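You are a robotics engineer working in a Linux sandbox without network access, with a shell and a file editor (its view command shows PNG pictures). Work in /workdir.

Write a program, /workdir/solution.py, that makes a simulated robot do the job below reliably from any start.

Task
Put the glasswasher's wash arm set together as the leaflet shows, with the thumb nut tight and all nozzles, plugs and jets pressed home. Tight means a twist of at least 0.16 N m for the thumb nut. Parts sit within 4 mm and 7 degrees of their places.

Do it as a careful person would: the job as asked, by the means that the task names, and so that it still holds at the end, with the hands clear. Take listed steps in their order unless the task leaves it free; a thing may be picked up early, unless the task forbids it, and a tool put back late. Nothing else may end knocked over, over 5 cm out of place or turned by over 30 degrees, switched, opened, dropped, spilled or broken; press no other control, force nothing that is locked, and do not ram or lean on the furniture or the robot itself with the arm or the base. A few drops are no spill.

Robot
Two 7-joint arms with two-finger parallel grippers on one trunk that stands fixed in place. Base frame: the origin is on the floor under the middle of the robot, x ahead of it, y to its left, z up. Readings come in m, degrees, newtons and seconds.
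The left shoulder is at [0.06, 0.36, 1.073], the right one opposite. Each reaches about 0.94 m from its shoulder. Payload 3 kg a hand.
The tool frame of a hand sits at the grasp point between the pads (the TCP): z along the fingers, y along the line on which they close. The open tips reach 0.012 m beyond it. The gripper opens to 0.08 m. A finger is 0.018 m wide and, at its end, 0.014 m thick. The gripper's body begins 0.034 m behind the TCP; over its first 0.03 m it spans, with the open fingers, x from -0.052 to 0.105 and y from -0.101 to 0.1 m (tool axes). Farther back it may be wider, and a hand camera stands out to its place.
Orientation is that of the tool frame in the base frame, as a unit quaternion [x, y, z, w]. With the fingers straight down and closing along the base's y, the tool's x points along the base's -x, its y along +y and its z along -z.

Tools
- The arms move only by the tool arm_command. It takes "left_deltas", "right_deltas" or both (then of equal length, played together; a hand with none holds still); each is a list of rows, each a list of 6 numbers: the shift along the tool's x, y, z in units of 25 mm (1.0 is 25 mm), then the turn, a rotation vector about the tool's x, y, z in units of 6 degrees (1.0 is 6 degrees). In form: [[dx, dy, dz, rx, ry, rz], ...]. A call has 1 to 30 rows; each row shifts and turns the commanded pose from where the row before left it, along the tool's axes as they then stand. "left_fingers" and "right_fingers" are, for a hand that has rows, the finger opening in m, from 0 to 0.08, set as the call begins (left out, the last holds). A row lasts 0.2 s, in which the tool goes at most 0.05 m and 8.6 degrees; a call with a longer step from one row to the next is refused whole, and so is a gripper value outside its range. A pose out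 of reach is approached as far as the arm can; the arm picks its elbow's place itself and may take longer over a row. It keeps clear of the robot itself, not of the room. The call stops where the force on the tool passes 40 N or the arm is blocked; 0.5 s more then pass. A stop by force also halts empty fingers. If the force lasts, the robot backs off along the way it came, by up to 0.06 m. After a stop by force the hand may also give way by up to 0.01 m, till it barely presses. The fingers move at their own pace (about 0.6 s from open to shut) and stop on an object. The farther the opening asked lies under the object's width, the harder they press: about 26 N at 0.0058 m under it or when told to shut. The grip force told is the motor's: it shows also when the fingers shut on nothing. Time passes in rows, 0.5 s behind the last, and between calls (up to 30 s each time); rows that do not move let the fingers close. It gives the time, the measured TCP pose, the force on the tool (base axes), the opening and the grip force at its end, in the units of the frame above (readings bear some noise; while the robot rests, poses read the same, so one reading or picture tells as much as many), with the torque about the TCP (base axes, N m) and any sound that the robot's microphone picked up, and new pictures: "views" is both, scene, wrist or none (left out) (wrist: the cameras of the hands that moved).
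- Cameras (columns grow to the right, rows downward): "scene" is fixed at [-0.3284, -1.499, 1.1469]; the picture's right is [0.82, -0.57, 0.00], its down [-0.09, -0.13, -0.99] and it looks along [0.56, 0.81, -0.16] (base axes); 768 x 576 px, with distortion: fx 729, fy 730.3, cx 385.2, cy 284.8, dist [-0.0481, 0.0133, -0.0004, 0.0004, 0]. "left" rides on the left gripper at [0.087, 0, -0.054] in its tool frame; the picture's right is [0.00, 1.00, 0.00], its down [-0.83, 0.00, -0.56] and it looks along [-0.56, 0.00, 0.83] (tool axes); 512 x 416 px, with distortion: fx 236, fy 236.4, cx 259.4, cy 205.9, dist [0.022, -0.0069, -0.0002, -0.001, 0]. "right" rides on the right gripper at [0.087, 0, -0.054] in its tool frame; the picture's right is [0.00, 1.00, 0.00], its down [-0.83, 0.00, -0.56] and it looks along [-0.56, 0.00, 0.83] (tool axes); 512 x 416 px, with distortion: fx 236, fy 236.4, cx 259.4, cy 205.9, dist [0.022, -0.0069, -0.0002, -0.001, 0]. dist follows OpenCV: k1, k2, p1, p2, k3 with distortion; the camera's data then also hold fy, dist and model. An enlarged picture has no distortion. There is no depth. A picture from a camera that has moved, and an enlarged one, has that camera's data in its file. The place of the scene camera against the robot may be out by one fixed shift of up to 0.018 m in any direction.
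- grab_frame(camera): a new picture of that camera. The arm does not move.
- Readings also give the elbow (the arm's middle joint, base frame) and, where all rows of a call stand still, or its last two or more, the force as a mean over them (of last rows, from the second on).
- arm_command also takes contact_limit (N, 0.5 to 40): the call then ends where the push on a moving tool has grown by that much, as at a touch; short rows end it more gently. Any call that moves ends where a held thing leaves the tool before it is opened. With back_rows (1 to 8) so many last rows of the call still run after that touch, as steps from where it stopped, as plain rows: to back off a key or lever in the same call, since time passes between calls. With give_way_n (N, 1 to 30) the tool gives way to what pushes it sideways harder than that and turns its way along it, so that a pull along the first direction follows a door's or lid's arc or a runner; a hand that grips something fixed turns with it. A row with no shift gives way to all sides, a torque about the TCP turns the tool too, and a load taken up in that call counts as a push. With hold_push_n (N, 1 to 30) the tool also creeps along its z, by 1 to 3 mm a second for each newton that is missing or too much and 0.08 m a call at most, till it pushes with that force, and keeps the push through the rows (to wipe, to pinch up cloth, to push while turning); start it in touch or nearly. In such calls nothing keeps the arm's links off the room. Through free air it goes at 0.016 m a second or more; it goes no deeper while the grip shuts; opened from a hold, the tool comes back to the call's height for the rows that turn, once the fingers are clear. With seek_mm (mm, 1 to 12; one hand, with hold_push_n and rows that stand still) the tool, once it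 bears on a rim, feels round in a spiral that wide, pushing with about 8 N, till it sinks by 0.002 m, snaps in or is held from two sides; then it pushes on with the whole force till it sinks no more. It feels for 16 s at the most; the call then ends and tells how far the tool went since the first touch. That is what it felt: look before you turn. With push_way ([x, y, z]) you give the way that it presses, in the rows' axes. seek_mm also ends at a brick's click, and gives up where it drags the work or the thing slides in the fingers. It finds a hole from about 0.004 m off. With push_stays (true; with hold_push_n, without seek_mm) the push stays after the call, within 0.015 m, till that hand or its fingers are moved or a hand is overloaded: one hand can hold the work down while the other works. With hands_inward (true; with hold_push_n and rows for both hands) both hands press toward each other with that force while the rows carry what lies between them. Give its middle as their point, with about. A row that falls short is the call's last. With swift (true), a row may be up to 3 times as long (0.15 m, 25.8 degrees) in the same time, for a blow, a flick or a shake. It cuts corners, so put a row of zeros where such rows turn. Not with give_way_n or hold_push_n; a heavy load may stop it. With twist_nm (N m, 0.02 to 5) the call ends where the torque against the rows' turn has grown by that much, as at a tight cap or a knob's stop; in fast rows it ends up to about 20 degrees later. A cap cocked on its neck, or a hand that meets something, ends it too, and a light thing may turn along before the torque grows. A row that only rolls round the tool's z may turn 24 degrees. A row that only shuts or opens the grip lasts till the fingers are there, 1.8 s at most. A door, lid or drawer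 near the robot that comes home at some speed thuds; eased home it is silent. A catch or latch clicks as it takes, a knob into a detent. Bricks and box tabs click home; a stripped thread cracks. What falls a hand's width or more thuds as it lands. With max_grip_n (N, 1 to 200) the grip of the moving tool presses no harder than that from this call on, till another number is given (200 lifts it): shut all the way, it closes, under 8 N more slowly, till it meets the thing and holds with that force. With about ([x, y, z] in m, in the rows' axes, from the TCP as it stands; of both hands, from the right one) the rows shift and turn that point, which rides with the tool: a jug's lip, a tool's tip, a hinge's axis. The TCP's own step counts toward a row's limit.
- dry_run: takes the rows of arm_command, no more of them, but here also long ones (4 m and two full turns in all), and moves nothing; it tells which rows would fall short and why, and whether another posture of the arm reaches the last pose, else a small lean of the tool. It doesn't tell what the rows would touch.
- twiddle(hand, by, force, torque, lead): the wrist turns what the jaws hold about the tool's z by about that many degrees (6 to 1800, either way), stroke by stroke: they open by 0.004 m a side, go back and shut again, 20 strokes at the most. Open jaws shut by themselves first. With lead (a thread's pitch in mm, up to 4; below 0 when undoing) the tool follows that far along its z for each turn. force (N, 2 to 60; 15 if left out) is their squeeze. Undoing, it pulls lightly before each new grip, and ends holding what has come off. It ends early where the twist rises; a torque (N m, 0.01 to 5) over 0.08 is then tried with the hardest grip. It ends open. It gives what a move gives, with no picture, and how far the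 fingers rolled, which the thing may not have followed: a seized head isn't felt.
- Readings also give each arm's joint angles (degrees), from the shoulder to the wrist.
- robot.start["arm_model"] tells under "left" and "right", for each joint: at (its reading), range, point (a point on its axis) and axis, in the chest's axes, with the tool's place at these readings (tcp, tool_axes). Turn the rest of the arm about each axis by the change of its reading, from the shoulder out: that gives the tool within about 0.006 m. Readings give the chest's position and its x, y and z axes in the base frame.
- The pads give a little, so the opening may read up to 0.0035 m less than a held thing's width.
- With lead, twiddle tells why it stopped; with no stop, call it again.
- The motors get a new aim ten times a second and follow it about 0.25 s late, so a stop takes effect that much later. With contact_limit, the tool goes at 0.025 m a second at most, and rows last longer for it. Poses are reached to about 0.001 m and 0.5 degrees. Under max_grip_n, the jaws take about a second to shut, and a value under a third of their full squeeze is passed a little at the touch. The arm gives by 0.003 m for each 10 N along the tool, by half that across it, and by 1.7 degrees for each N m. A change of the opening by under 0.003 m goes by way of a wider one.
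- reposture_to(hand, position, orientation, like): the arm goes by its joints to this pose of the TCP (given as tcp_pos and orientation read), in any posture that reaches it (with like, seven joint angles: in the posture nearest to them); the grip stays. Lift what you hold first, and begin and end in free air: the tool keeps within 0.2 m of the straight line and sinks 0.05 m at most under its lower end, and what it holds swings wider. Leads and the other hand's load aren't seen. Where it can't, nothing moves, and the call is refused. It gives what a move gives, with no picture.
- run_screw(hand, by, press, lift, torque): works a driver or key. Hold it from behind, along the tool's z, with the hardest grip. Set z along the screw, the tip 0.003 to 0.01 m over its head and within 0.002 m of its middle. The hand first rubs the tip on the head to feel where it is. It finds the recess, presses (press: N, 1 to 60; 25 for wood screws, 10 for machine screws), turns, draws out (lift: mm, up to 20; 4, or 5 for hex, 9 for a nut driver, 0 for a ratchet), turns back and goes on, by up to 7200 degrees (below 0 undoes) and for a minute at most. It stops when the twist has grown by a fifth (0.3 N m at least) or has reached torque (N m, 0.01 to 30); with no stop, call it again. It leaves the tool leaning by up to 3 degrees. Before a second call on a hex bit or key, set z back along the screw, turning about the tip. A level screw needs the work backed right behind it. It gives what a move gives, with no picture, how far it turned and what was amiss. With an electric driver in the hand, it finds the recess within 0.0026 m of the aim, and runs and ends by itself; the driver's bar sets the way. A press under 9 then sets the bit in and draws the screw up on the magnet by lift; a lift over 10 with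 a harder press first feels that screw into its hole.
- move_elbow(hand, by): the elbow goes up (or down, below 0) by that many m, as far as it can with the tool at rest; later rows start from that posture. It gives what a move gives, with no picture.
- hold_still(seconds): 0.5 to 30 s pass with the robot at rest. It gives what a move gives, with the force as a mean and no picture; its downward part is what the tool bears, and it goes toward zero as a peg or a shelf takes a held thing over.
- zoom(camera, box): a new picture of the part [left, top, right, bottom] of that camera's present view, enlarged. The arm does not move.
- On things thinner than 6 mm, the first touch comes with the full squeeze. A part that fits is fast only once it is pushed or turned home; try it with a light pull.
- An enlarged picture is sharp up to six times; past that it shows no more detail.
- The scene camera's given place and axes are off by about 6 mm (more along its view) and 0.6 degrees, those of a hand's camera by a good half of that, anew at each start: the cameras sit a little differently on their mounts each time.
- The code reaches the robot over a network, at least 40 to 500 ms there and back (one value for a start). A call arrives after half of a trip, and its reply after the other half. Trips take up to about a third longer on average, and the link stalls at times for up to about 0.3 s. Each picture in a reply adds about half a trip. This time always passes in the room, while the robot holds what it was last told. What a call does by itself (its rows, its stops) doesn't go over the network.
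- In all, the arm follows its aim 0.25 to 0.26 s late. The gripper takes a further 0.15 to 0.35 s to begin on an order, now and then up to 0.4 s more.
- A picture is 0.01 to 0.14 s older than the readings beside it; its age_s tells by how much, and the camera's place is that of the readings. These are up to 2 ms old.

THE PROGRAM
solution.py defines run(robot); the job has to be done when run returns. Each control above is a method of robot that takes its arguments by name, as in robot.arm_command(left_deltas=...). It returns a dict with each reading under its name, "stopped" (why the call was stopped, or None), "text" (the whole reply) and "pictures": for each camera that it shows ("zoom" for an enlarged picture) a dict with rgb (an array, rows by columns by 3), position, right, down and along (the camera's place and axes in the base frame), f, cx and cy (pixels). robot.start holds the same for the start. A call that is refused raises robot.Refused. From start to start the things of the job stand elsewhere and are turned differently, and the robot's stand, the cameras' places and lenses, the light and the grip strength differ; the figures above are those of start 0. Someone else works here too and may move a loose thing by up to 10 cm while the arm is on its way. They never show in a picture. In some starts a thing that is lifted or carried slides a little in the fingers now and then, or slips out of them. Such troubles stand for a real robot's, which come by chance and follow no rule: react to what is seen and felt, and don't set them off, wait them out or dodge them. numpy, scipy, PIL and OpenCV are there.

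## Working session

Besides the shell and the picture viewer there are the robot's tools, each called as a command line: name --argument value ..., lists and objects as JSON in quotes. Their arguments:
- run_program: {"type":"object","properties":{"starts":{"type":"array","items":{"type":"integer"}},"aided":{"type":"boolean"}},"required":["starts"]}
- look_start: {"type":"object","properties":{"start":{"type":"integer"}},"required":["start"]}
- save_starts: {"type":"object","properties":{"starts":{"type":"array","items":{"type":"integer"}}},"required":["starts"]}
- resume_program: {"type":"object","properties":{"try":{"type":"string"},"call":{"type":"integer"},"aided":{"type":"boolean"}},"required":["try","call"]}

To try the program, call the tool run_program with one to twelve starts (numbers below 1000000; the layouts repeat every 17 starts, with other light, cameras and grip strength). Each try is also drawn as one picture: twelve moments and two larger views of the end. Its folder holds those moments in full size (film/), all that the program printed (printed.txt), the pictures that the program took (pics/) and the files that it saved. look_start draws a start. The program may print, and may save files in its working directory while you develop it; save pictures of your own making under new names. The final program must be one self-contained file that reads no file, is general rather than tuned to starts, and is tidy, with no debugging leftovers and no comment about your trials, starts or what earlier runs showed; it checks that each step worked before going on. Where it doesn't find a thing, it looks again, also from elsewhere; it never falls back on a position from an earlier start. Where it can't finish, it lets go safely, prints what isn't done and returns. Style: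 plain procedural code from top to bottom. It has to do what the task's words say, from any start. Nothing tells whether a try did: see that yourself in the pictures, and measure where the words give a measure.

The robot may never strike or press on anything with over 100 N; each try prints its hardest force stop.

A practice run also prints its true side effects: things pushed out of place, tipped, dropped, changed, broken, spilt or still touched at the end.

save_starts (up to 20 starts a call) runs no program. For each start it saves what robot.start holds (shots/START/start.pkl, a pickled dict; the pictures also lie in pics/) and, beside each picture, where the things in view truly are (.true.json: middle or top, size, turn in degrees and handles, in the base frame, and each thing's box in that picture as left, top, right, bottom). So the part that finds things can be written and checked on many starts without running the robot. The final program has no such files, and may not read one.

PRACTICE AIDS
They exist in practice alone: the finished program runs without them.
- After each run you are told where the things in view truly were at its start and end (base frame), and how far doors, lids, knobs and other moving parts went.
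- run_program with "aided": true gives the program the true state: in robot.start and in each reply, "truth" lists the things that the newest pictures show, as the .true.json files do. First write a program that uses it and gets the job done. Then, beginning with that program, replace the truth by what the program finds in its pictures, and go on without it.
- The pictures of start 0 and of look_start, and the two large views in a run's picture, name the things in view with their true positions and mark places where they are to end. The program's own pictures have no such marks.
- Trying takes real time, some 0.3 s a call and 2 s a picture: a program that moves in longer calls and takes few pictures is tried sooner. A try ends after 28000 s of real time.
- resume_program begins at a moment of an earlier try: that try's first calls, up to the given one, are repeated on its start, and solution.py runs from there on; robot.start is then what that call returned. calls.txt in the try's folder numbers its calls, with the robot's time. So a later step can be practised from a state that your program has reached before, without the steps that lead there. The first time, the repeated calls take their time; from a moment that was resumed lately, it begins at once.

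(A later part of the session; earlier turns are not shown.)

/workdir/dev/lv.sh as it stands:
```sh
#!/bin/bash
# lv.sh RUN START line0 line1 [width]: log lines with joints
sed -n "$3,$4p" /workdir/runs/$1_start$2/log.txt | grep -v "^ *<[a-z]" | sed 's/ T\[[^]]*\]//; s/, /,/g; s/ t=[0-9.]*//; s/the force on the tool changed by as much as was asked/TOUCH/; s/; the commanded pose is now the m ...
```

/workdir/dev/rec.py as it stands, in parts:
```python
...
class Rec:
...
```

```bash
cd /workdir; dev/lv.sh 016 20 385 445 200
```

```text
#260  n=14 fingers=0.041 | l p[533.7,93.0,850.5] F[0.0,-0.8,-0.1] w41.1 q[42,20,-12,128,8,32,-37] 
fit follow_arm wash arm v[66] s=0.96 d[-0.8,-0.4,0.2] r[0.2,-0.2,0.1] err[-0.4,-0.3,0.3]
#262  n=2 | l p[533.9,94.2,830.4] F[-0.7,-0.1,-0.2] w41.1 q[42,23,-12,128,9,30,-37] 
#263  n=2 | l p[534.1,93.3,823.7] F[-0.4,-0.2,0.0] w41.1 q[41,24,-11,128,10,29,-38] 
#264  n=6 cl=5 | l p[533.9,93.8,798.9] F[0.1,0.5,-0.1] w41.1 q[40,27,-10,128,11,26,-38] 
#265  n=1 fingers=0.035 | l p[533.8,93.6,799.0] F[-0.2,0.6,-0.1] w35.3 q[41,27,-10,128,10,26,-38] 
#266  n=9 | l p[580.2,108.0,799.1] F[0.0,-0.3,-0.2] w35.3 q[31,31,-5,120,5,29,-63] 
#267  n=2 fingers=0.0443 | l p[580.2,108.0,799.1] F[0.5,-0.1,-0.4] w43.9 q[31,31,-5,120,5,29,-63] 
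#268  n=7 | l p[580.3,107.4,858.3] F[-0.4,1.3,-0.5] w43.9 q[32,24,-6,121,4,36,-61] 
fit follow_arm wash arm v[67] s=0.98 d[-0.7,-0.5,0.1] r[-0.0,-0.2,1.0] err[-0.3,-0.4,0.2]
< best_spin ((inf,None,None),0) 0.1s
< best_spin ((3.1703,right,P[707.9,-63.9,757.0]z[0.087,0.15,-0.985]y-30.0),0) 1.7s
> take right <jet [713.9,-53.5,746.3]> P[707.9,-63.9,757.0]z[0.087,0.15,-0.985]y-30.0
#270  n=14 | l p[329.1,466.6,1071.3] F[1.0,1.5,0.9] w43.9 q[-1,-52,-19,160,-16,71,-7] 
#271  n=20 fingers=0.0327 | r p[707.5,-65.0,813.0] F[0.7,-0.6,-0.7] w32.8 q[-3,50,31,93,-29,36,-111] 
> examine <jet [713.9,-53.5,746.3]> (v68)
fit examine_turned jet v[68] s=0.37 d[-0.4,-1.1,-0.0] r[0.0,-0.0,0.0] err?
fit examine_turned jet v[68] s=0.37 d[-1.4,-0.6,0.0] r[0.0,-0.0,0.0] err?
fit examine_turned jet v[68] s=0.73 d[0.0,0.4,0.0] r[-0.0,0.0,-8.5] err?
fit examine_turned jet v[68] s=0.48 d[1.6,0.1,-0.0] r[-0.0,0.0,-2.8] err?
fit examine_turned jet v[68] s=0.69 d[-0.2,0.4,0.0] r[-0.0,0.0,2.5] err?
fit examine_turned jet v[68] s=0.78 d[0.5,-0.4,0.8] r[-0.4,0.2,0.0] err?
< examine True 0.9s
#273  n=2 | r p[707.7,-64.6,788.7] F[0.5,-0.1,-0.2] w32.8 q[-3,54,30,92,-30,35,-114] 
#274  n=2 | r p[707.4,-63.7,781.5] F[0.3,0.6,-0.1] w32.8 q[-3,54,30,91,-30,35,-114] 
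#275  n=6 cl=5 | r p[706.9,-62.6,757.5] F[-1.0,0.3,1.0] w32.8 q[-2,57,29,90,-31,34,-115] row 6: TOUCH; the commanded pose now lies on the row's line,as far along as the tool got stopped in row 6 (righ
#276  n=1 fingers=0.0 | r p[706.9,-62.6,757.4] F[-0.2,0.0,0.6] w22.2 q[-2,57,29,90,-31,34,-115] 
fit take jet v[69] s=0.39 d[0.8,-0.5,-0.1] r[-0.7,0.3,0.1] err?
#278  n=4 | r p[707.2,-61.6,792.3] F[-0.1,-0.1,0.0] w22.2 q[-3,54,31,91,-30,36,-115] 
< best_spin ((inf,None,None),0) 0.0s
> put_down right
< best_resting_place (P[830.5,-423.8,757.6]z[-0.0,0.0,-1.0]y-60.0,P[840.7,-419.0,744.5]z[-0.852,-0.49,0.184]y-148.8) 0.8s
#279  n=14 | r p[828.5,-423.9,797.1] F[0.1,0.4,-0.1] w22.2 q[-17,64,20,62,-22,57,-116] 
#280  n=5 cl=6 | r p[830.3,-424.0,765.2] F[0.0,0.0,-0.7] w22.2 q[-16,68,20,59,-22,56,-116] 
#281  n=12 cl=2.5 | r p[830.5,-423.9,756.2] F[0.5,0.2,0.2] w22.2 q[-16,69,19,58,-22,56,-116] row 12: TOUCH; the commanded pose now lies on the row's line,as far along as the tool got stopped in row 12
#282  n=2 fingers=0.0312 | r p[830.5,-423.9,756.3] F[0.6,-0.1,1.2] w31.2 q[-16,69,19,58,-22,56,-116] 
#283  n=7 | r p[831.4,-423.6,815.6] F[0.4,-0.4,0.6] w31.2 q[-17,63,20,61,-21,59,-116] 
< best_spin ((inf,None,None),0) 0.0s
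< best_spin ((5.9107,right,P[748.6,-362.4,764.8]z[0.173,0.018,-0.985]y-84.0),0) 6.1s
> take right <jet [750.8,-377.7,750.3]> P[748.6,-362.4,764.8]z[0.173,0.018,-0.985]y-84.0
#284  n=5 fingers=0.0211 | r p[747.5,-362.5,820.1] F[-0.5,0.1,-0.5] w21.1 q[-17,42,17,102,-19,29,-84] 
> examine <jet [750.8,-377.7,750.3]> (v70)
fit examine_turned jet v[70] s=0.49 d[0.2,1.6,0.0] r[-0.0,0.0,0.0] err?
fit examine_turned jet v[70] s=0.42 d[0.2,-0.2,-0.0] r[0.0,0.0,-0.0] err?
fit examine_turned jet v[70] s=0.85 d[-0.6,0.1,0.0] r[0.0,-0.0,-3.1] err?
fit examine_turned jet v[70] s=0.83 d[1.9,0.1,0.0] r[-0.0,-0.0,8.6] err?
fit examine_turned jet v[70] s=0.49 d[0.0,-1.3,-0.0] r[0.0,0.0,0.5] err?
fit examine_turned jet v[70] s=0.86 d[-0.0,-0.4,0.7] r[-0.2,-0.1,-0.0] err?
< examine True 0.7s
#286  n=2 | r p[747.5,-363.4,795.7] F[-0.5,-0.1,-0.8] w21.1 q[-15,44,15,101,-20,27,-81] 
#287  n=2 | r p[748.0,-362.9,788.6] F[-0.8,-0.3,0.1] w21.1 q[-15,45,15,101,-20,26,-80] 
#288  n=5 cl=5 | r p[748.6,-363.4,764.3] F[-1.3,-0.6,0.4] w21.1 q[-14,48,14,99,-21,25,-80] 
#289  n=1 fingers=0.0 | r p[749.4,-363.0,766.7] F[-1.1,0.7,3.9] w0.0 q[-14,48,14,99,-21,25,-80] 
fit take jet v[71] s=0.39 d[0.8,-0.2,0.0] r[0.7,0.0,-0.6] err?
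#291  n=2 fingers=0.009 | r p[749.4,-363.1,766.9] F[0.6,-0.3,-0.6] w10.1 q[-14,48,14,100,-21,25,-80] 
#292  n=7 | r p[747.4,-362.9,823.3] F[-0.4,0.3,0.0] w10.1 q[-16,41,16,102,-19,30,-81] 
!! TROUBLE take the fingers did not get hold of the jet
> withdraw
#293  n=6 cl=12 | r p[748.1,-361.8,873.8] F[-0.3,0.5,-0.6] w10.1 q[-17,36,18,103,-17,34,-82] 
> survey
#294  n=13 | r p[620.4,-214.5,1151.6] F[-0.3,0.1,0.8] w10.1 q[3,10,12,93,0,87,15] 
```

```bash
cd /workdir; dev/lv.sh 016 20 446 520 200 | grep -v "^fit examine"; cd dev; python3 rec.py 016 20 68,69,70,71,76,77 3 1
```

```text
#295  n=9 | l p[620.1,391.7,1151.3] F[-0.4,-0.5,1.0] w43.9 q[10,7,-14,97,1,87,-4] 
#300  n=8 | l p[604.5,136.4,1148.9] F[-0.5,-0.9,-0.1] w43.9 q[23,11,-2,91,4,88,21] 
#305  n=8 | l p[620.8,390.2,1151.7] F[0.0,0.0,-0.6] w43.9 q[9,7,-12,96,1,87,-3] 
#310  n=8 | r p[602.6,38.8,1150.2] F[0.2,-0.3,0.7] w10.1 q[22,31,19,64,-4,95,39] 
#315  n=8 | r p[621.8,-216.3,1153.5] F[0.7,0.0,0.5] w10.1 q[4,10,11,92,0,88,15] 
< recognise None 12.9s
> add_part jet 1
> measure_hub
#316  n=9 | l p[328.7,465.8,1070.0] F[0.7,-0.8,-0.5] w43.9 q[-1,-52,-18,160,-16,71,-7] 
#317  n=10 | r p[590.4,-5.4,910.5] F[-0.4,0.3,-0.4] w10.1 q[22,27,12,107,-7,47,70] 
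#319  n=23 | r p[591.0,-4.1,908.9] F[-0.4,-0.6,0.3] w10.1 q[-3,34,42,105,-28,52,-87] 
fit measure_hub hub v[76,77] s=0.58 d[0.2,-0.2,0.0] r[-0.0,-0.0,-0.0] err[0.7,-0.1,0.2]
< best_spin ((inf,None,None),0) 0.1s
< best_spin ((2.0502,right,P[765.2,-361.8,757.4]z[0.0,0.0,-1.0]y96.0),0) 0.8s
> take right <jet [763.3,-377.6,750.3]> P[765.2,-361.8,757.4]z[0.0,0.0,-1.0]y96.0
#321  n=29 fingers=0.0211 | r p[765.5,-362.8,812.1] F[-1.2,0.1,0.6] w21.1 q[5,47,-7,88,7,46,80] 
> examine <jet [763.3,-377.6,750.3]> (v78)
< examine True 1.0s
#323  n=2 | r p[764.3,-361.4,786.6] F[-0.2,0.7,0.4] w21.1 q[6,50,-7,88,8,44,84] 
#324  n=2 | r p[763.2,-361.2,781.1] F[0.0,0.0,0.4] w21.1 q[6,50,-7,88,8,43,83] 
#325  n=5 cl=5 | r p[764.2,-360.5,758.3] F[0.0,-0.5,0.2] w21.1 q[6,53,-7,86,8,41,83] 
#326  n=1 fingers=0.0 | r p[764.1,-360.4,758.1] F[-0.6,1.2,-0.5] w14.8 q[6,53,-7,86,8,42,84] 
fit take jet v[79] s=0.72 d[-1.3,0.2,0.1] r[0.3,0.0,1.0] err?
#328  n=4 | r p[764.6,-360.3,792.8] F[0.7,0.8,-3.7] w14.9 q[5,49,-6,88,6,43,85] 
< best_spin ((inf,None,None),0) 0.0s
> put_down right
< best_resting_place (P[826.6,-353.7,754.0]z[0.004,0.007,-1.0]y-120.0,P[836.3,-339.6,746.3]z[-0.485,-0.874,0.0]y151.0) 0.3s
#329  n=20 | r p[827.0,-354.2,792.3] F[-1.7,-0.8,-3.4] w19.9 q[-11,63,19,63,-20,57,-51]  heard: thud
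#330  n=4 cl=6 | r p[828.1,-353.6,775.8] F[-0.3,-0.7,2.4] w18.4 q[-11,65,18,62,-20,56,-51] row 4: TOUCH; the commanded pose now lies on the row's line,as far along as the tool got stopped in row 4 (ri
#331  n=25 cl=2.5 | r p[828.0,-353.2,774.8] F[-0.9,0.7,2.7] w17.6 q[-11,66,18,61,-20,56,-51] row 5: TOUCH; the commanded pose now lies on the row's line,as far along as the tool got stopped in row 5 (
#332  n=2 fingers=0.0266 | r p[827.4,-353.6,773.4] F[-0.9,-0.1,-0.8] w26.5 q[-11,66,18,62,-20,56,-51] 
#333  n=6 | r p[827.1,-353.6,833.5] F[0.4,0.3,-0.2] w26.6 q[-12,59,19,65,-19,59,-52] 
< best_spin ((2.5014,right,P[825.9,-358.3,756.2]z[0.22,0.397,-0.891]y-119.0),0) 0.3s
> take right <jet [836.3,-339.6,746.3]> P[825.9,-358.3,756.2]z[0.22,0.397,-0.891]y-119.0
#334  n=5 fingers=0.0211 | r p[825.6,-359.6,810.2] F[0.9,0.4,-0.2] w21.3 q[-29,61,35,79,-7,37,-70] 
> examine <jet [836.3,-339.6,746.3]> (v80)
!! TROUBLE examine the jet is not where it was
> withdraw
#336  n=6 cl=12 | r p[824.2,-359.7,859.7] F[-0.1,0.4,-0.2] w21.3 q[-31,56,36,82,-6,40,-68] 
> survey
#337  n=12 | r p[539.4,-263.3,1152.2] F[-0.1,0.1,0.3] w21.3 q[-20,-8,29,113,5,84,7] 
#338  n=8 | l p[539.6,342.2,1149.2] F[-0.5,-0.5,0.2] w43.9 q[12,-8,-9,114,-1,84,3] 
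#343  n=8 | l p[520.9,87.1,1150.0] F[-0.7,-0.2,-0.3] w43.9 q[23,1,6,104,5,84,28] 
#348  n=8 | l p[542.5,343.0,1151.0] F[-0.4,-0.7,0.0] w43.9 q[10,-8,-8,114,-1,84,3] 
```

View /workdir/pics/s.png

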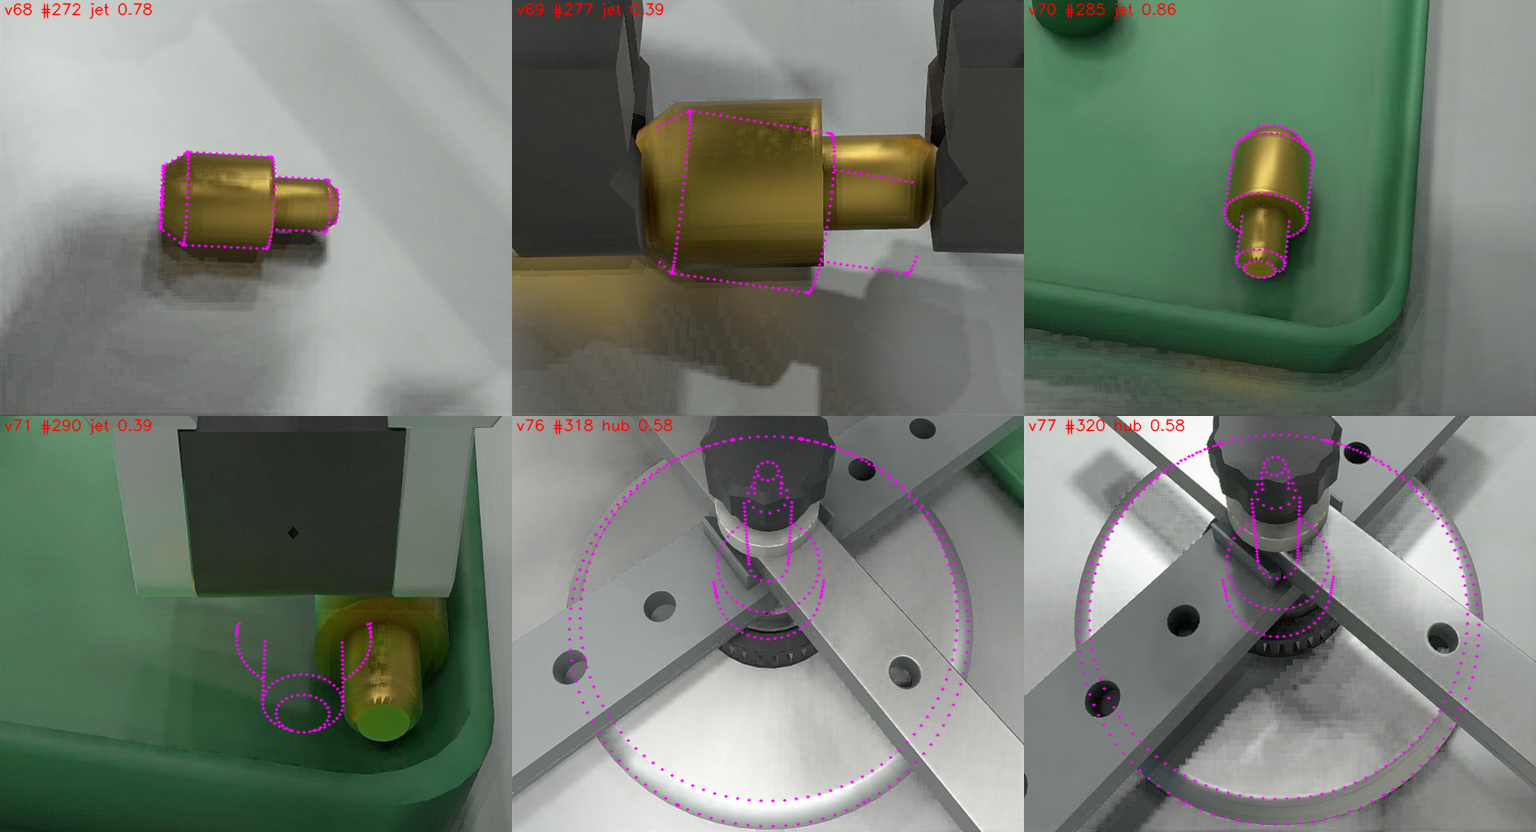

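```bash
cd /workdir/dev; cat rec.py | head -60; cat tr.py
```

```text
from off import *
class Rec:
    def __init__(s,run,start):
        s.views={}; s.fits=[]; s.states=[]; s.truth={}
        with open(f'/workdir/runs/{run}_start{start}/rec.pkl','rb') as f:
            while True:
                try: r=pickle.load(f)
                except Exception: break
                if r['what']=='view': s.views[r['view']['id']]=r
                elif r['what']=='fit': s.fits.append(r)
                else: s.states.append(r)
    def view(s,i):
        r=s.views[i]; v=dict(r['view'],rgb=cv2.imdecode(r['jpg'],1))
        v['in front']=[(fingers_shape(v['opening']),v['tool'])]+[(SHAPES[k],p) for k,p in v.get('load',[])]; return v
    def state(s,n,tag=None):
        st=[x for x in s.states if x['n']<=n and tag in(None,x['tag'])][-1]
        st=pickle.loads(pickle.dumps(st)); bench.clear(); bench.update(st['bench']); rig.update(st['rig']); rig['reading']=st['reading']; rig.setdefault('failed',{h:[] for h in HANDS}); furnish(bench['trays']); return st
    def fits_of(s,i): return [f for f in s.fits if f['ids'] and f['ids'][-1]==i or (len(f['ids'])>1 and i in f['ids'])]
    def pic(s,i,scale=1,last=True,plain=False):
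        v=s.view(i); F=[f for f in s.fits_of(i) if f['kind']!='other']
        if last: F=list({f['kind']:f for f in F}.values())
        return draw(v,[] if plain else [(SHAPES[f['kind']],f['place']) for f in F],scale=scale*512/v['rgb'].shape[1],text=f"v{i} #{s.views[i]['n']} "+' '.join(f"{f['kind']} {f['support']:.2f}" for f in F))
if __name__=='__main__':
    # rec.py RUN START ids cols scale [plain]
    R=Rec(sys.argv[1],sys.argv[2]); ids=[]
    for p in sys.argv[3].split(','):
        a,*b=map(int,p.split('-')); ids+=range(a,(b or [a])[0]+1)
    show([R.pic(i,float(sys.argv[5]) if len(sys.argv)>5 else 1,plain=len(sys.argv)>6) for i in ids],int(sys.argv[4]) if len(sys.argv)>4 else 3)
from rec import *
# tr.py RUN START name from to : truth changes
R=Rec(sys.argv[1],sys.argv[2]); last=None
for i,v in R.views.items():
    if int(sys.argv[4])<=v['n']<=int(sys.argv[5]) and v['truth']:
        t=[(x['centre'],x['tilt']) for x in v['truth'] if sys.argv[3] in x['name'] and (len(sys.argv)<7 or x['centre'][2]>float(sys.argv[6]))]
        if t!=last: print(f"v{i}#{v['n']}",str(t).replace('0.','.').replace(' ',''),end='; ')
        last=t
print()
```

```bash
cd /workdir/dev; cat > mv.py <<'E'
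from rec import *
import glob,re
# mv.py RUN : level moves of things that no hand held
for d in sorted(glob.glob(f'/workdir/runs/{sys.argv[1]}_start*')):
    s=d.split('start')[-1]; R=Rec(sys.argv[1],s); known={}
    out=[]
    for i,v in R.views.items():
        if not v['truth']: continue
        cur={}
        for x in v['truth']:
            if 'centre' in x: cur.setdefault(x['name'],[]).append(np.array(x['centre']))
        for name,L in cur.items():
            K=known.setdefault(name,[])
            for c in L:
                if c[2]>0.76 and name!='spindle hub': continue
                if all(np.linalg.norm(c-k)>0.012 for k in K):
                    if i>8 or name=='spindle hub' and K:
                        near=min(K,key=lambda k:np.linalg.norm(k-c)) if K else None
                        out.append(f"{name}@#{v['n']} {c.tolist()} d={np.linalg.norm(near-c) if K else -1:.3f} tcp{np.round(v['view']['tool'][:3,3],2).tolist()}")
                    K.append(c)
    print(s,*out,sep='\n   ')
E
python3 mv.py 016; python3 mv.py 015
```

```text
18
   flushing plug@#235 [0.712, -0.418, 0.751] d=0.139 tcp[0.71, -0.43, 0.81]
   flushing plug@#250 [0.829, -0.374, 0.751] d=0.125 tcp[0.82, -0.38, 0.81]
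   flushing plug@#457 [0.804, -0.202, 0.751] d=0.048 tcp[0.54, 0.35, 1.15]
   flushing plug@#687 [0.832, -0.227, 0.751] d=0.038 tcp[0.57, 0.44, 1.15]
20
   spindle hub@#44 [0.59, -0.005, 0.787] d=0.068 tcp[0.7, 0.28, 0.83]
   intake strainer@#69 [0.628, 0.402, 0.754] d=0.140 tcp[0.59, 0.3, 1.15]
   rinse arm@#176 [0.63, 0.279, 0.751] d=0.123 tcp[0.66, 0.28, 0.82]
   wash nozzle@#335 [0.768, -0.442, 0.747] d=0.022 tcp[0.83, -0.36, 0.81]
   wash nozzle@#335 [0.956, -0.64, 0.752] d=0.273 tcp[0.83, -0.36, 0.81]
   wash nozzle@#335 [0.859, -0.688, 0.752] d=0.108 tcp[0.83, -0.36, 0.81]
   wash nozzle@#335 [0.738, -0.617, 0.759] d=0.140 tcp[0.83, -0.36, 0.81]
   wash nozzle@#335 [0.782, -0.717, 0.753] d=0.082 tcp[0.83, -0.36, 0.81]
   flushing plug@#335 [0.874, -0.676, 0.756] d=0.597 tcp[0.83, -0.36, 0.81]
   flushing plug@#335 [0.799, -0.712, 0.757] d=0.083 tcp[0.83, -0.36, 0.81]
   rinse jet@#335 [0.363, -0.25, 0.006] d=0.764 tcp[0.83, -0.36, 0.81]
21
   rinse arm@#137 [0.551, 0.196, 0.751] d=0.060 tcp[0.57, 0.17, 0.81]
   spindle hub@#389 [0.689, -0.546, 0.8] d=0.510 tcp[0.51, -0.09, 0.76]
   wash nozzle@#389 [0.445, -0.189, 0.748] d=0.029 tcp[0.51, -0.09, 0.76]
   wash nozzle@#389 [0.844, -0.127, 0.008] d=0.773 tcp[0.51, -0.09, 0.76]
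22
   wash nozzle@#219 [0.528, 0.199, 0.751] d=0.261 tcp[0.54, 0.21, 0.82]
25
28
   spindle hub@#44 [0.478, 0.13, 0.787] d=0.068 tcp[0.62, 0.25, 0.83]
   intake strainer@#69 [0.48, 0.325, 0.754] d=0.155 tcp[0.5, 0.31, 1.15]
   wash nozzle@#343 [0.506, 0.349, 0.751] d=0.294 tcp[0.52, 0.39, 1.15]
30
   rinse arm@#233 [0.555, 0.407, 0.755] d=0.228 tcp[0.58, 0.41, 0.81]
   rinse arm@#272 [0.803, 0.398, 0.747] d=0.248 tcp[0.58, 0.33, 1.15]
   flushing plug@#533 [0.489, -0.295, 0.758] d=0.089 tcp[0.4, -0.31, 0.82]
31
   flushing plug@#227 [0.781, -0.249, 0.752] d=0.236 tcp[0.49, 0.3, 1.15]
33
   spindle hub@#434 [0.723, 0.053, 0.787] d=0.097 tcp[0.6, -0.02, 0.86]
18
   intake strainer@#65 [0.528, 0.349, 0.754] d=0.106 tcp[0.54, 0.35, 1.15]
20
   intake strainer@#65 [0.654, 0.301, 0.754] d=0.053 tcp[0.59, 0.31, 1.15]
21
   intake strainer@#69 [0.553, 0.175, 0.754] d=0.198 tcp[0.54, 0.16, 1.15]
22
   intake strainer@#66 [0.552, 0.2, 0.754] d=0.140 tcp[0.54, 0.21, 1.15]
24
   intake strainer@#65 [0.502, 0.35, 0.754] d=0.071 tcp[0.44, 0.35, 1.15]
25
   intake strainer@#65 [0.554, 0.274, 0.754] d=0.182 tcp[0.64, 0.31, 1.15]
28
   intake strainer@#65 [0.48, 0.325, 0.754] d=0.155 tcp[0.49, 0.3, 1.15]
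30
   intake strainer@#65 [0.554, 0.399, 0.754] d=0.313 tcp[0.54, 0.3, 1.15]
   bearing ring@#146 [0.555, 0.401, 0.748] d=0.154 tcp[0.57, 0.39, 1.15]
   rinse arm@#266 [0.805, 0.397, 0.751] d=0.456 tcp[0.79, 0.4, 0.82]
   rinse arm@#277 [0.791, 0.397, 0.751] d=0.014 tcp[0.58, 0.33, 1.15]
   rinse arm@#422 [0.777, 0.397, 0.751] d=0.014 tcp[0.5, 0.37, 1.15]
   rinse arm@#530 [0.75, 0.399, 0.751] d=0.027 tcp[0.49, 0.33, 1.15]
   rinse arm@#606 [0.805, 0.451, 0.751] d=0.054 tcp[0.79, 0.44, 0.82]
   rinse arm@#617 [0.793, 0.444, 0.751] d=0.014 tcp[0.51, 0.4, 1.15]
31
   intake strainer@#65 [0.503, 0.301, 0.754] d=0.073 tcp[0.49, 0.31, 1.15]
33
   intake strainer@#67 [0.653, 0.312, 0.754] d=0.115 tcp[0.64, 0.27, 1.15]
```

```bash
cd /workdir; cat dev/trials.py; python3 dev/trials.py 016; grep -h "TRIAL" runs/016_start*/log.txt | awk '{$1=$1};1' | grep "TRIAL T" | cut -c1-150
```

```text
import re,sys,glob,collections
T=collections.defaultdict(list); P=collections.OrderedDict()
for f in sorted(glob.glob(f'/workdir/runs/{sys.argv[1]}_start*/log.txt')):
    n=0
    for l in open(f):
        if '> insert' in l: n+=1
        m=re.search(r'TRIAL (\w+) (\w+) (\d+) lean (\d+) view (\d+) ok (\d) snap (\d)',l)
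        if m:
            T[m[1],int(m[4])>20].append(int(m[6])); P.setdefault((re.search(r'start(\d+)',f)[1],n,m[2],m[3],'lean'+m[4],'view'+m[5]),[]).append(m[1]+'-+*'[int(m[6])+int(m[7])])
for k in sorted(T): print(k,sum(T[k]),'/',len(T[k]))
for k,v in P.items(): print(*k,' '.join(v))
('K', False) 4 / 5
('K', True) 12 / 23
('O', False) 2 / 7
('O', True) 8 / 28
('P', False) 2 / 6
('P', True) 9 / 28
('S', False) 2 / 6
('S', True) 7 / 28
('T', False) 4 / 6
('T', True) 16 / 25
('V', False) 2 / 4
('V', True) 10 / 30
('W', False) 2 / 5
('W', True) 13 / 29
18 1 plug 130 lean67 view42 T-
18 1 plug 130 lean67 view9 S-
18 1 plug 130 lean67 view2 O-
18 1 plug 130 lean67 view15 W-
18 1 plug 130 lean67 view53 P-
18 1 plug 130 lean67 view7 V-
18 1 plug 130 lean67 view45 P-
18 1 plug 130 lean67 view12 W+
18 1 plug 130 lean67 view13 V-
18 1 plug 130 lean67 view34 T+
18 1 plug 130 lean67 view49 O-
18 1 plug 130 lean67 view1 S-
18 1 plug 130 lean67 view24 K-
18 1 plug 130 lean67 view18 K+
18 1 plug 130 lean67 view0 K-
18 1 plug 130 lean67 view21 K+
18 1 plug 130 lean67 view28 K+
18 2 plug 130 lean45 view89 P- S- P- K+ K-
18 2 plug 130 lean45 view88 W- O- W- K-
18 2 plug 130 lean45 view90 O- T+ V- T+ K+
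18 2 plug 130 lean45 view87 V-
18 2 plug 130 lean45 view86 S- K-
18 3 plug 130 lean45 view46 S+
18 3 plug 130 lean45 view41 P-
18 3 plug 130 lean45 view42 O-
18 3 plug 130 lean45 view45 T+ W- O- P- S-
18 3 plug 130 lean45 view49 V-
18 3 plug 130 lean45 view50 V-
20 1 jet 108 lean23 view1 T+ P+ K*
20 1 jet 108 lean23 view0 O- W+ P+ T+
20 1 jet 108 lean23 view5 S- W- K-
20 1 jet 108 lean23 view6 V-
20 1 jet 108 lean23 view3 V- O-
20 1 jet 108 lean23 view7 S-
21 1 jet 108 lean62 view24 S-
21 1 jet 108 lean62 view12 T+ V- O-
21 1 jet 108 lean62 view6 O- S-
21 1 jet 108 lean62 view2 W-
21 1 jet 108 lean62 view25 P-
21 1 jet 108 lean62 view18 W-
21 1 jet 108 lean62 view7 P-
21 1 jet 108 lean62 view11 T-
21 1 jet 108 lean62 view9 V-
21 1 jet 108 lean62 view3 K-
21 1 jet 108 lean62 view1 K-
22 1 nozzle 69 lean45 view2 V- S- W-
22 1 nozzle 69 lean45 view4 O-
22 1 nozzle 69 lean45 view8 P-
22 3 nozzle 98 lean45 view15 P+ K*
22 3 nozzle 98 lean45 view17 T+
22 3 nozzle 98 lean45 view16 O- T+
22 3 nozzle 98 lean45 view10 S-
22 3 nozzle 98 lean45 view11 W-
22 3 nozzle 98 lean45 view19 S- O-
22 3 nozzle 98 lean45 view18 V-
22 3 nozzle 98 lean45 view20 P- W-
22 3 nozzle 98 lean45 view22 V-
22 4 plug 130 lean13 view1 T+ W+ S- K*
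22 4 plug 130 lean13 view2 P-
22 4 plug 130 lean13 view0 O+ T-
22 4 plug 130 lean13 view3 P-
22 5 jet 108 lean37 view13 W-
22 5 jet 108 lean37 view3 O+ V+ T- O-
22 5 jet 108 lean37 view0 S-
22 5 jet 108 lean37 view7 S- P-
22 5 jet 108 lean37 view6 V+
22 5 jet 108 lean37 view4 W+ W+
22 5 jet 108 lean37 view2 V- K*
22 6 plug 130 lean0 view4 P- O+
22 6 plug 130 lean0 view6 S-
22 6 plug 130 lean0 view1 T+
22 6 plug 130 lean0 view2 V+
28 1 nozzle 69 lean44 view6 V+
28 1 nozzle 69 lean44 view4 O- P- V+
28 1 nozzle 69 lean44 view2 S+ T+
28 1 nozzle 69 lean44 view3 W+
28 2 nozzle 69 lean45 view3 W- T+ O+
28 2 nozzle 69 lean45 view1 S- T-
28 2 nozzle 69 lean45 view4 P+ W+ V+
28 2 nozzle 69 lean45 view2 S+ P+ T-
28 2 nozzle 69 lean45 view0 O+
28 3 nozzle 98 lean43 view1 V+
30 1 nozzle 98 lean63 view59 T+ V-
30 1 nozzle 98 lean63 view49 O+
30 1 nozzle 98 lean63 view62 P-
30 1 nozzle 98 lean63 view44 S-
30 1 nozzle 98 lean63 view58 W+
30 1 nozzle 98 lean63 view60 O+
30 1 nozzle 98 lean63 view40 P-
30 1 nozzle 98 lean63 view50 V+
30 1 nozzle 98 lean63 view34 W-
30 1 nozzle 98 lean63 view53 T+
30 1 nozzle 98 lean63 view54 S+
30 1 nozzle 98 lean63 view43 K*
30 2 plug 130 lean42 view86 O- S-
30 2 plug 130 lean42 view87 P+ T-
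30 2 plug 130 lean42 view85 V- O-
30 2 plug 130 lean42 view89 W- S-
30 2 plug 130 lean42 view84 V-
30 2 plug 130 lean42 view88 T- P- W-
30 2 plug 130 lean42 view90 K*
30 3 jet 108 lean13 view9 V+
30 3 jet 108 lean13 view0 T+
30 3 jet 108 lean13 view4 W-
30 3 jet 108 lean13 view8 S- O-
30 3 jet 108 lean13 view10 O-
30 3 jet 108 lean13 view1 P+
30 3 jet 108 lean13 view2 K*
30 4 plug 130 lean1 view2 S+
31 2 plug 130 lean1 view3 W+ O- T- K+
31 2 plug 130 lean1 view2 S- T+ P-
31 2 plug 130 lean1 view1 V- K-
31 3 jet 108 lean12 view11 W- O-
31 3 jet 108 lean12 view13 V-
31 3 jet 108 lean12 view9 O- S+ W- P+ K+
33 1 jet 108 lean45 view11 V-
33 1 jet 108 lean45 view22 P-
33 1 jet 108 lean45 view14 T+
33 1 jet 108 lean45 view13 S+
33 1 jet 108 lean45 view7 O-
33 1 jet 108 lean45 view17 W-
33 1 jet 108 lean45 view19 P-
33 2 jet 58 lean45 view13 O+ W+ O+ T+
33 2 jet 58 lean45 view16 V+
33 2 jet 58 lean45 view14 T- W+ S+ P+
33 2 jet 58 lean45 view10 V+
33 2 jet 58 lean45 view11 V-
33 3 jet 108 lean45 view5 S-
33 3 jet 108 lean45 view10 O-
33 3 jet 108 lean45 view1 P+ W+
33 3 jet 108 lean45 view6 S- P-
33 3 jet 108 lean45 view0 T+
33 4 jet 58 lean41 view3 V- K+
33 4 jet 58 lean41 view0 W+ S- O+ P- K-
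33 4 jet 58 lean41 view1 P+ T- W+ O- K- K+
33 4 jet 58 lean41 view5 V+
33 4 jet 58 lean41 view2 W+ S+ K-
TRIAL T plug 130 lean 67 view 42 ok 0 snap 0 stop 1 foot [0.8, 4.3, -1.2] spun -3.3 low -6.8 tilt [0.1, 2.7]
TRIAL T plug 130 lean 67 view 34 ok 1 snap 0 stop 1 foot [0.9, 0.1, -3.9] spun 0.3 low -9.0 tilt [0.0, 2.5]
TRIAL T plug 130 lean 45 view 90 ok 1 snap 0 stop 1 foot [-0.3, 0.3, -2.7] spun -0.3 low -9.3 tilt [0.0, 3.0]
TRIAL T plug 130 lean 45 view 90 ok 1 snap 0 stop 1 foot [-0.2, 0.2, -2.8] spun -1.5 low -9.3 tilt [-0.1, 3.0]
TRIAL T plug 130 lean 45 view 45 ok 1 snap 0 stop 0 foot [-0.5, 0.1, -3.8] spun -1.3 low -11.5 tilt [-0.2, 3.4]
TRIAL T jet 108 lean 23 view 1 ok 1 snap 0 stop 0 foot [0.1, 0.0, -2.3] spun -0.5 low -8.4 tilt [-0.1, 3.4]
TRIAL T jet 108 lean 23 view 0 ok 1 snap 0 stop 1 foot [-0.6, -0.0, -2.2] spun 0.1 low -6.9 tilt [0.1, 2.9]
TRIAL T jet 108 lean 62 view 12 ok 1 snap 0 stop 1 foot [0.4, 0.5, -3.1] spun 1.1 low -6.1 tilt [0.0, 1.5]
TRIAL T jet 108 lean 62 view 11 ok 0 snap 0 stop 1 foot [1.1, 0.5, 0.1] spun 0.6 low -5.5 tilt [0.0, 2.7]
TRIAL T nozzle 98 lean 45 view 17 ok 1 snap 0 stop 1 foot [-0.1, -0.1, -1.8] spun -0.3 low -6.3 tilt [-0.2, 2.7]
TRIAL T nozzle 98 lean 45 view 16 ok 1 snap 0 stop 1 foot [-0.7, -0.1, -7.3] spun -2.0 low -6.4 tilt [-0.1, -0.9]
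TRIAL T plug 130 lean 13 view 1 ok 1 snap 0 stop 0 foot [0.1, -0.1, -3.7] spun -0.5 low -9.3 tilt [-0.0, 2.6]
TRIAL T plug 130 lean 13 view 0 ok 0 snap 0 stop 0 foot [0.5, -4.4, -0.9] spun 4.5 low -7.1 tilt [-0.1, 2.9]
TRIAL T jet 108 lean 37 view 3 ok 0 snap 0 stop 1 foot [-0.2, -0.4, -0.8] spun 0.8 low -3.9 tilt [-0.2, 1.8]
TRIAL T plug 130 lean 0 view 1 ok 1 snap 0 stop 1 foot [-2.0, -0.0, -2.6] spun -0.2 low -8.3 tilt [-0.4, 2.7]
TRIAL T nozzle 69 lean 44 view 2 ok 1 snap 0 stop 1 foot [-0.5, 0.5, -1.8] spun 0.9 low -5.5 tilt [-0.2, 2.4]
TRIAL T nozzle 69 lean 45 view 3 ok 1 snap 0 stop 0 foot [-1.1, -0.9, -2.3] spun 1.0 low -6.8 tilt [-0.3, 2.9]
TRIAL T nozzle 69 lean 45 view 1 ok 0 snap 0 stop 1 foot [0.1, 0.5, -1.4] spun -0.3 low -6.2 tilt [0.2, 3.5]
TRIAL T nozzle 69 lean 45 view 2 ok 0 snap 0 stop 1 foot [-5.0, 0.4, -1.3] spun 0.9 low -5.8 tilt [0.1, 3.2]
TRIAL T nozzle 98 lean 63 view 59 ok 1 snap 0 stop 1 foot [0.4, 0.0, -3.6] spun 1.2 low -7.2 tilt [-0.7, 2.2]
TRIAL T nozzle 98 lean 63 view 53 ok 1 snap 0 stop 1 foot [-0.7, -1.0, -5.2] spun 2.4 low -8.5 tilt [-0.3, 2.2]
TRIAL T plug 130 lean 42 view 87 ok 0 snap 0 stop 0 foot [-0.5, -2.5, 0.1] spun 1.3 low -6.9 tilt [0.4, 3.3]
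TRIAL T plug 130 lean 42 view 88 ok 0 snap 0 stop 1 foot [-0.4, -0.6, -1.4] spun -0.5 low -8.0 tilt [-1.7, 3.0]
TRIAL T jet 108 lean 13 view 0 ok 1 snap 0 stop 1 foot [-0.6, 0.1, -3.2] spun -0.7 low -7.8 tilt [0.7, 2.5]
TRIAL T plug 130 lean 1 view 2 ok 1 snap 0 stop 0 foot [2.8, 0.5, -3.9] spun -1.6 low -11.1 tilt [-0.0, 3.0]
TRIAL T plug 130 lean 1 view 3 ok 0 snap 0 stop 1 foot [6.0, 0.8, -12.2] spun -1.8 low -12.1 tilt [-0.1, -0.1]
TRIAL T jet 108 lean 45 view 14 ok 1 snap 0 stop 0 foot [0.9, -0.1, -1.8] spun -1.1 low -7.5 tilt [0.3, 3.0]
TRIAL T jet 58 lean 45 view 14 ok 0 snap 0 stop 1 foot [-0.1, -0.2, -1.5] spun -0.5 low -4.0 tilt [0.2, 2.7]
TRIAL T jet 58 lean 45 view 13 ok 1 snap 0 stop 1 foot [0.9, -0.3, -1.8] spun -0.8 low -3.9 tilt [0.0, 2.2]
TRIAL T jet 108 lean 45 view 0 ok 1 snap 0 stop 0 foot [-0.7, -0.0, -3.3] spun 1.5 low -9.7 tilt [0.2, 3.3]
TRIAL T jet 58 lean 41 view 1 ok 0 snap 0 stop 1 foot [-1.0, 0.5, -1.4] spun 0.1 low -4.2 tilt [-0.1, 2.7]
```

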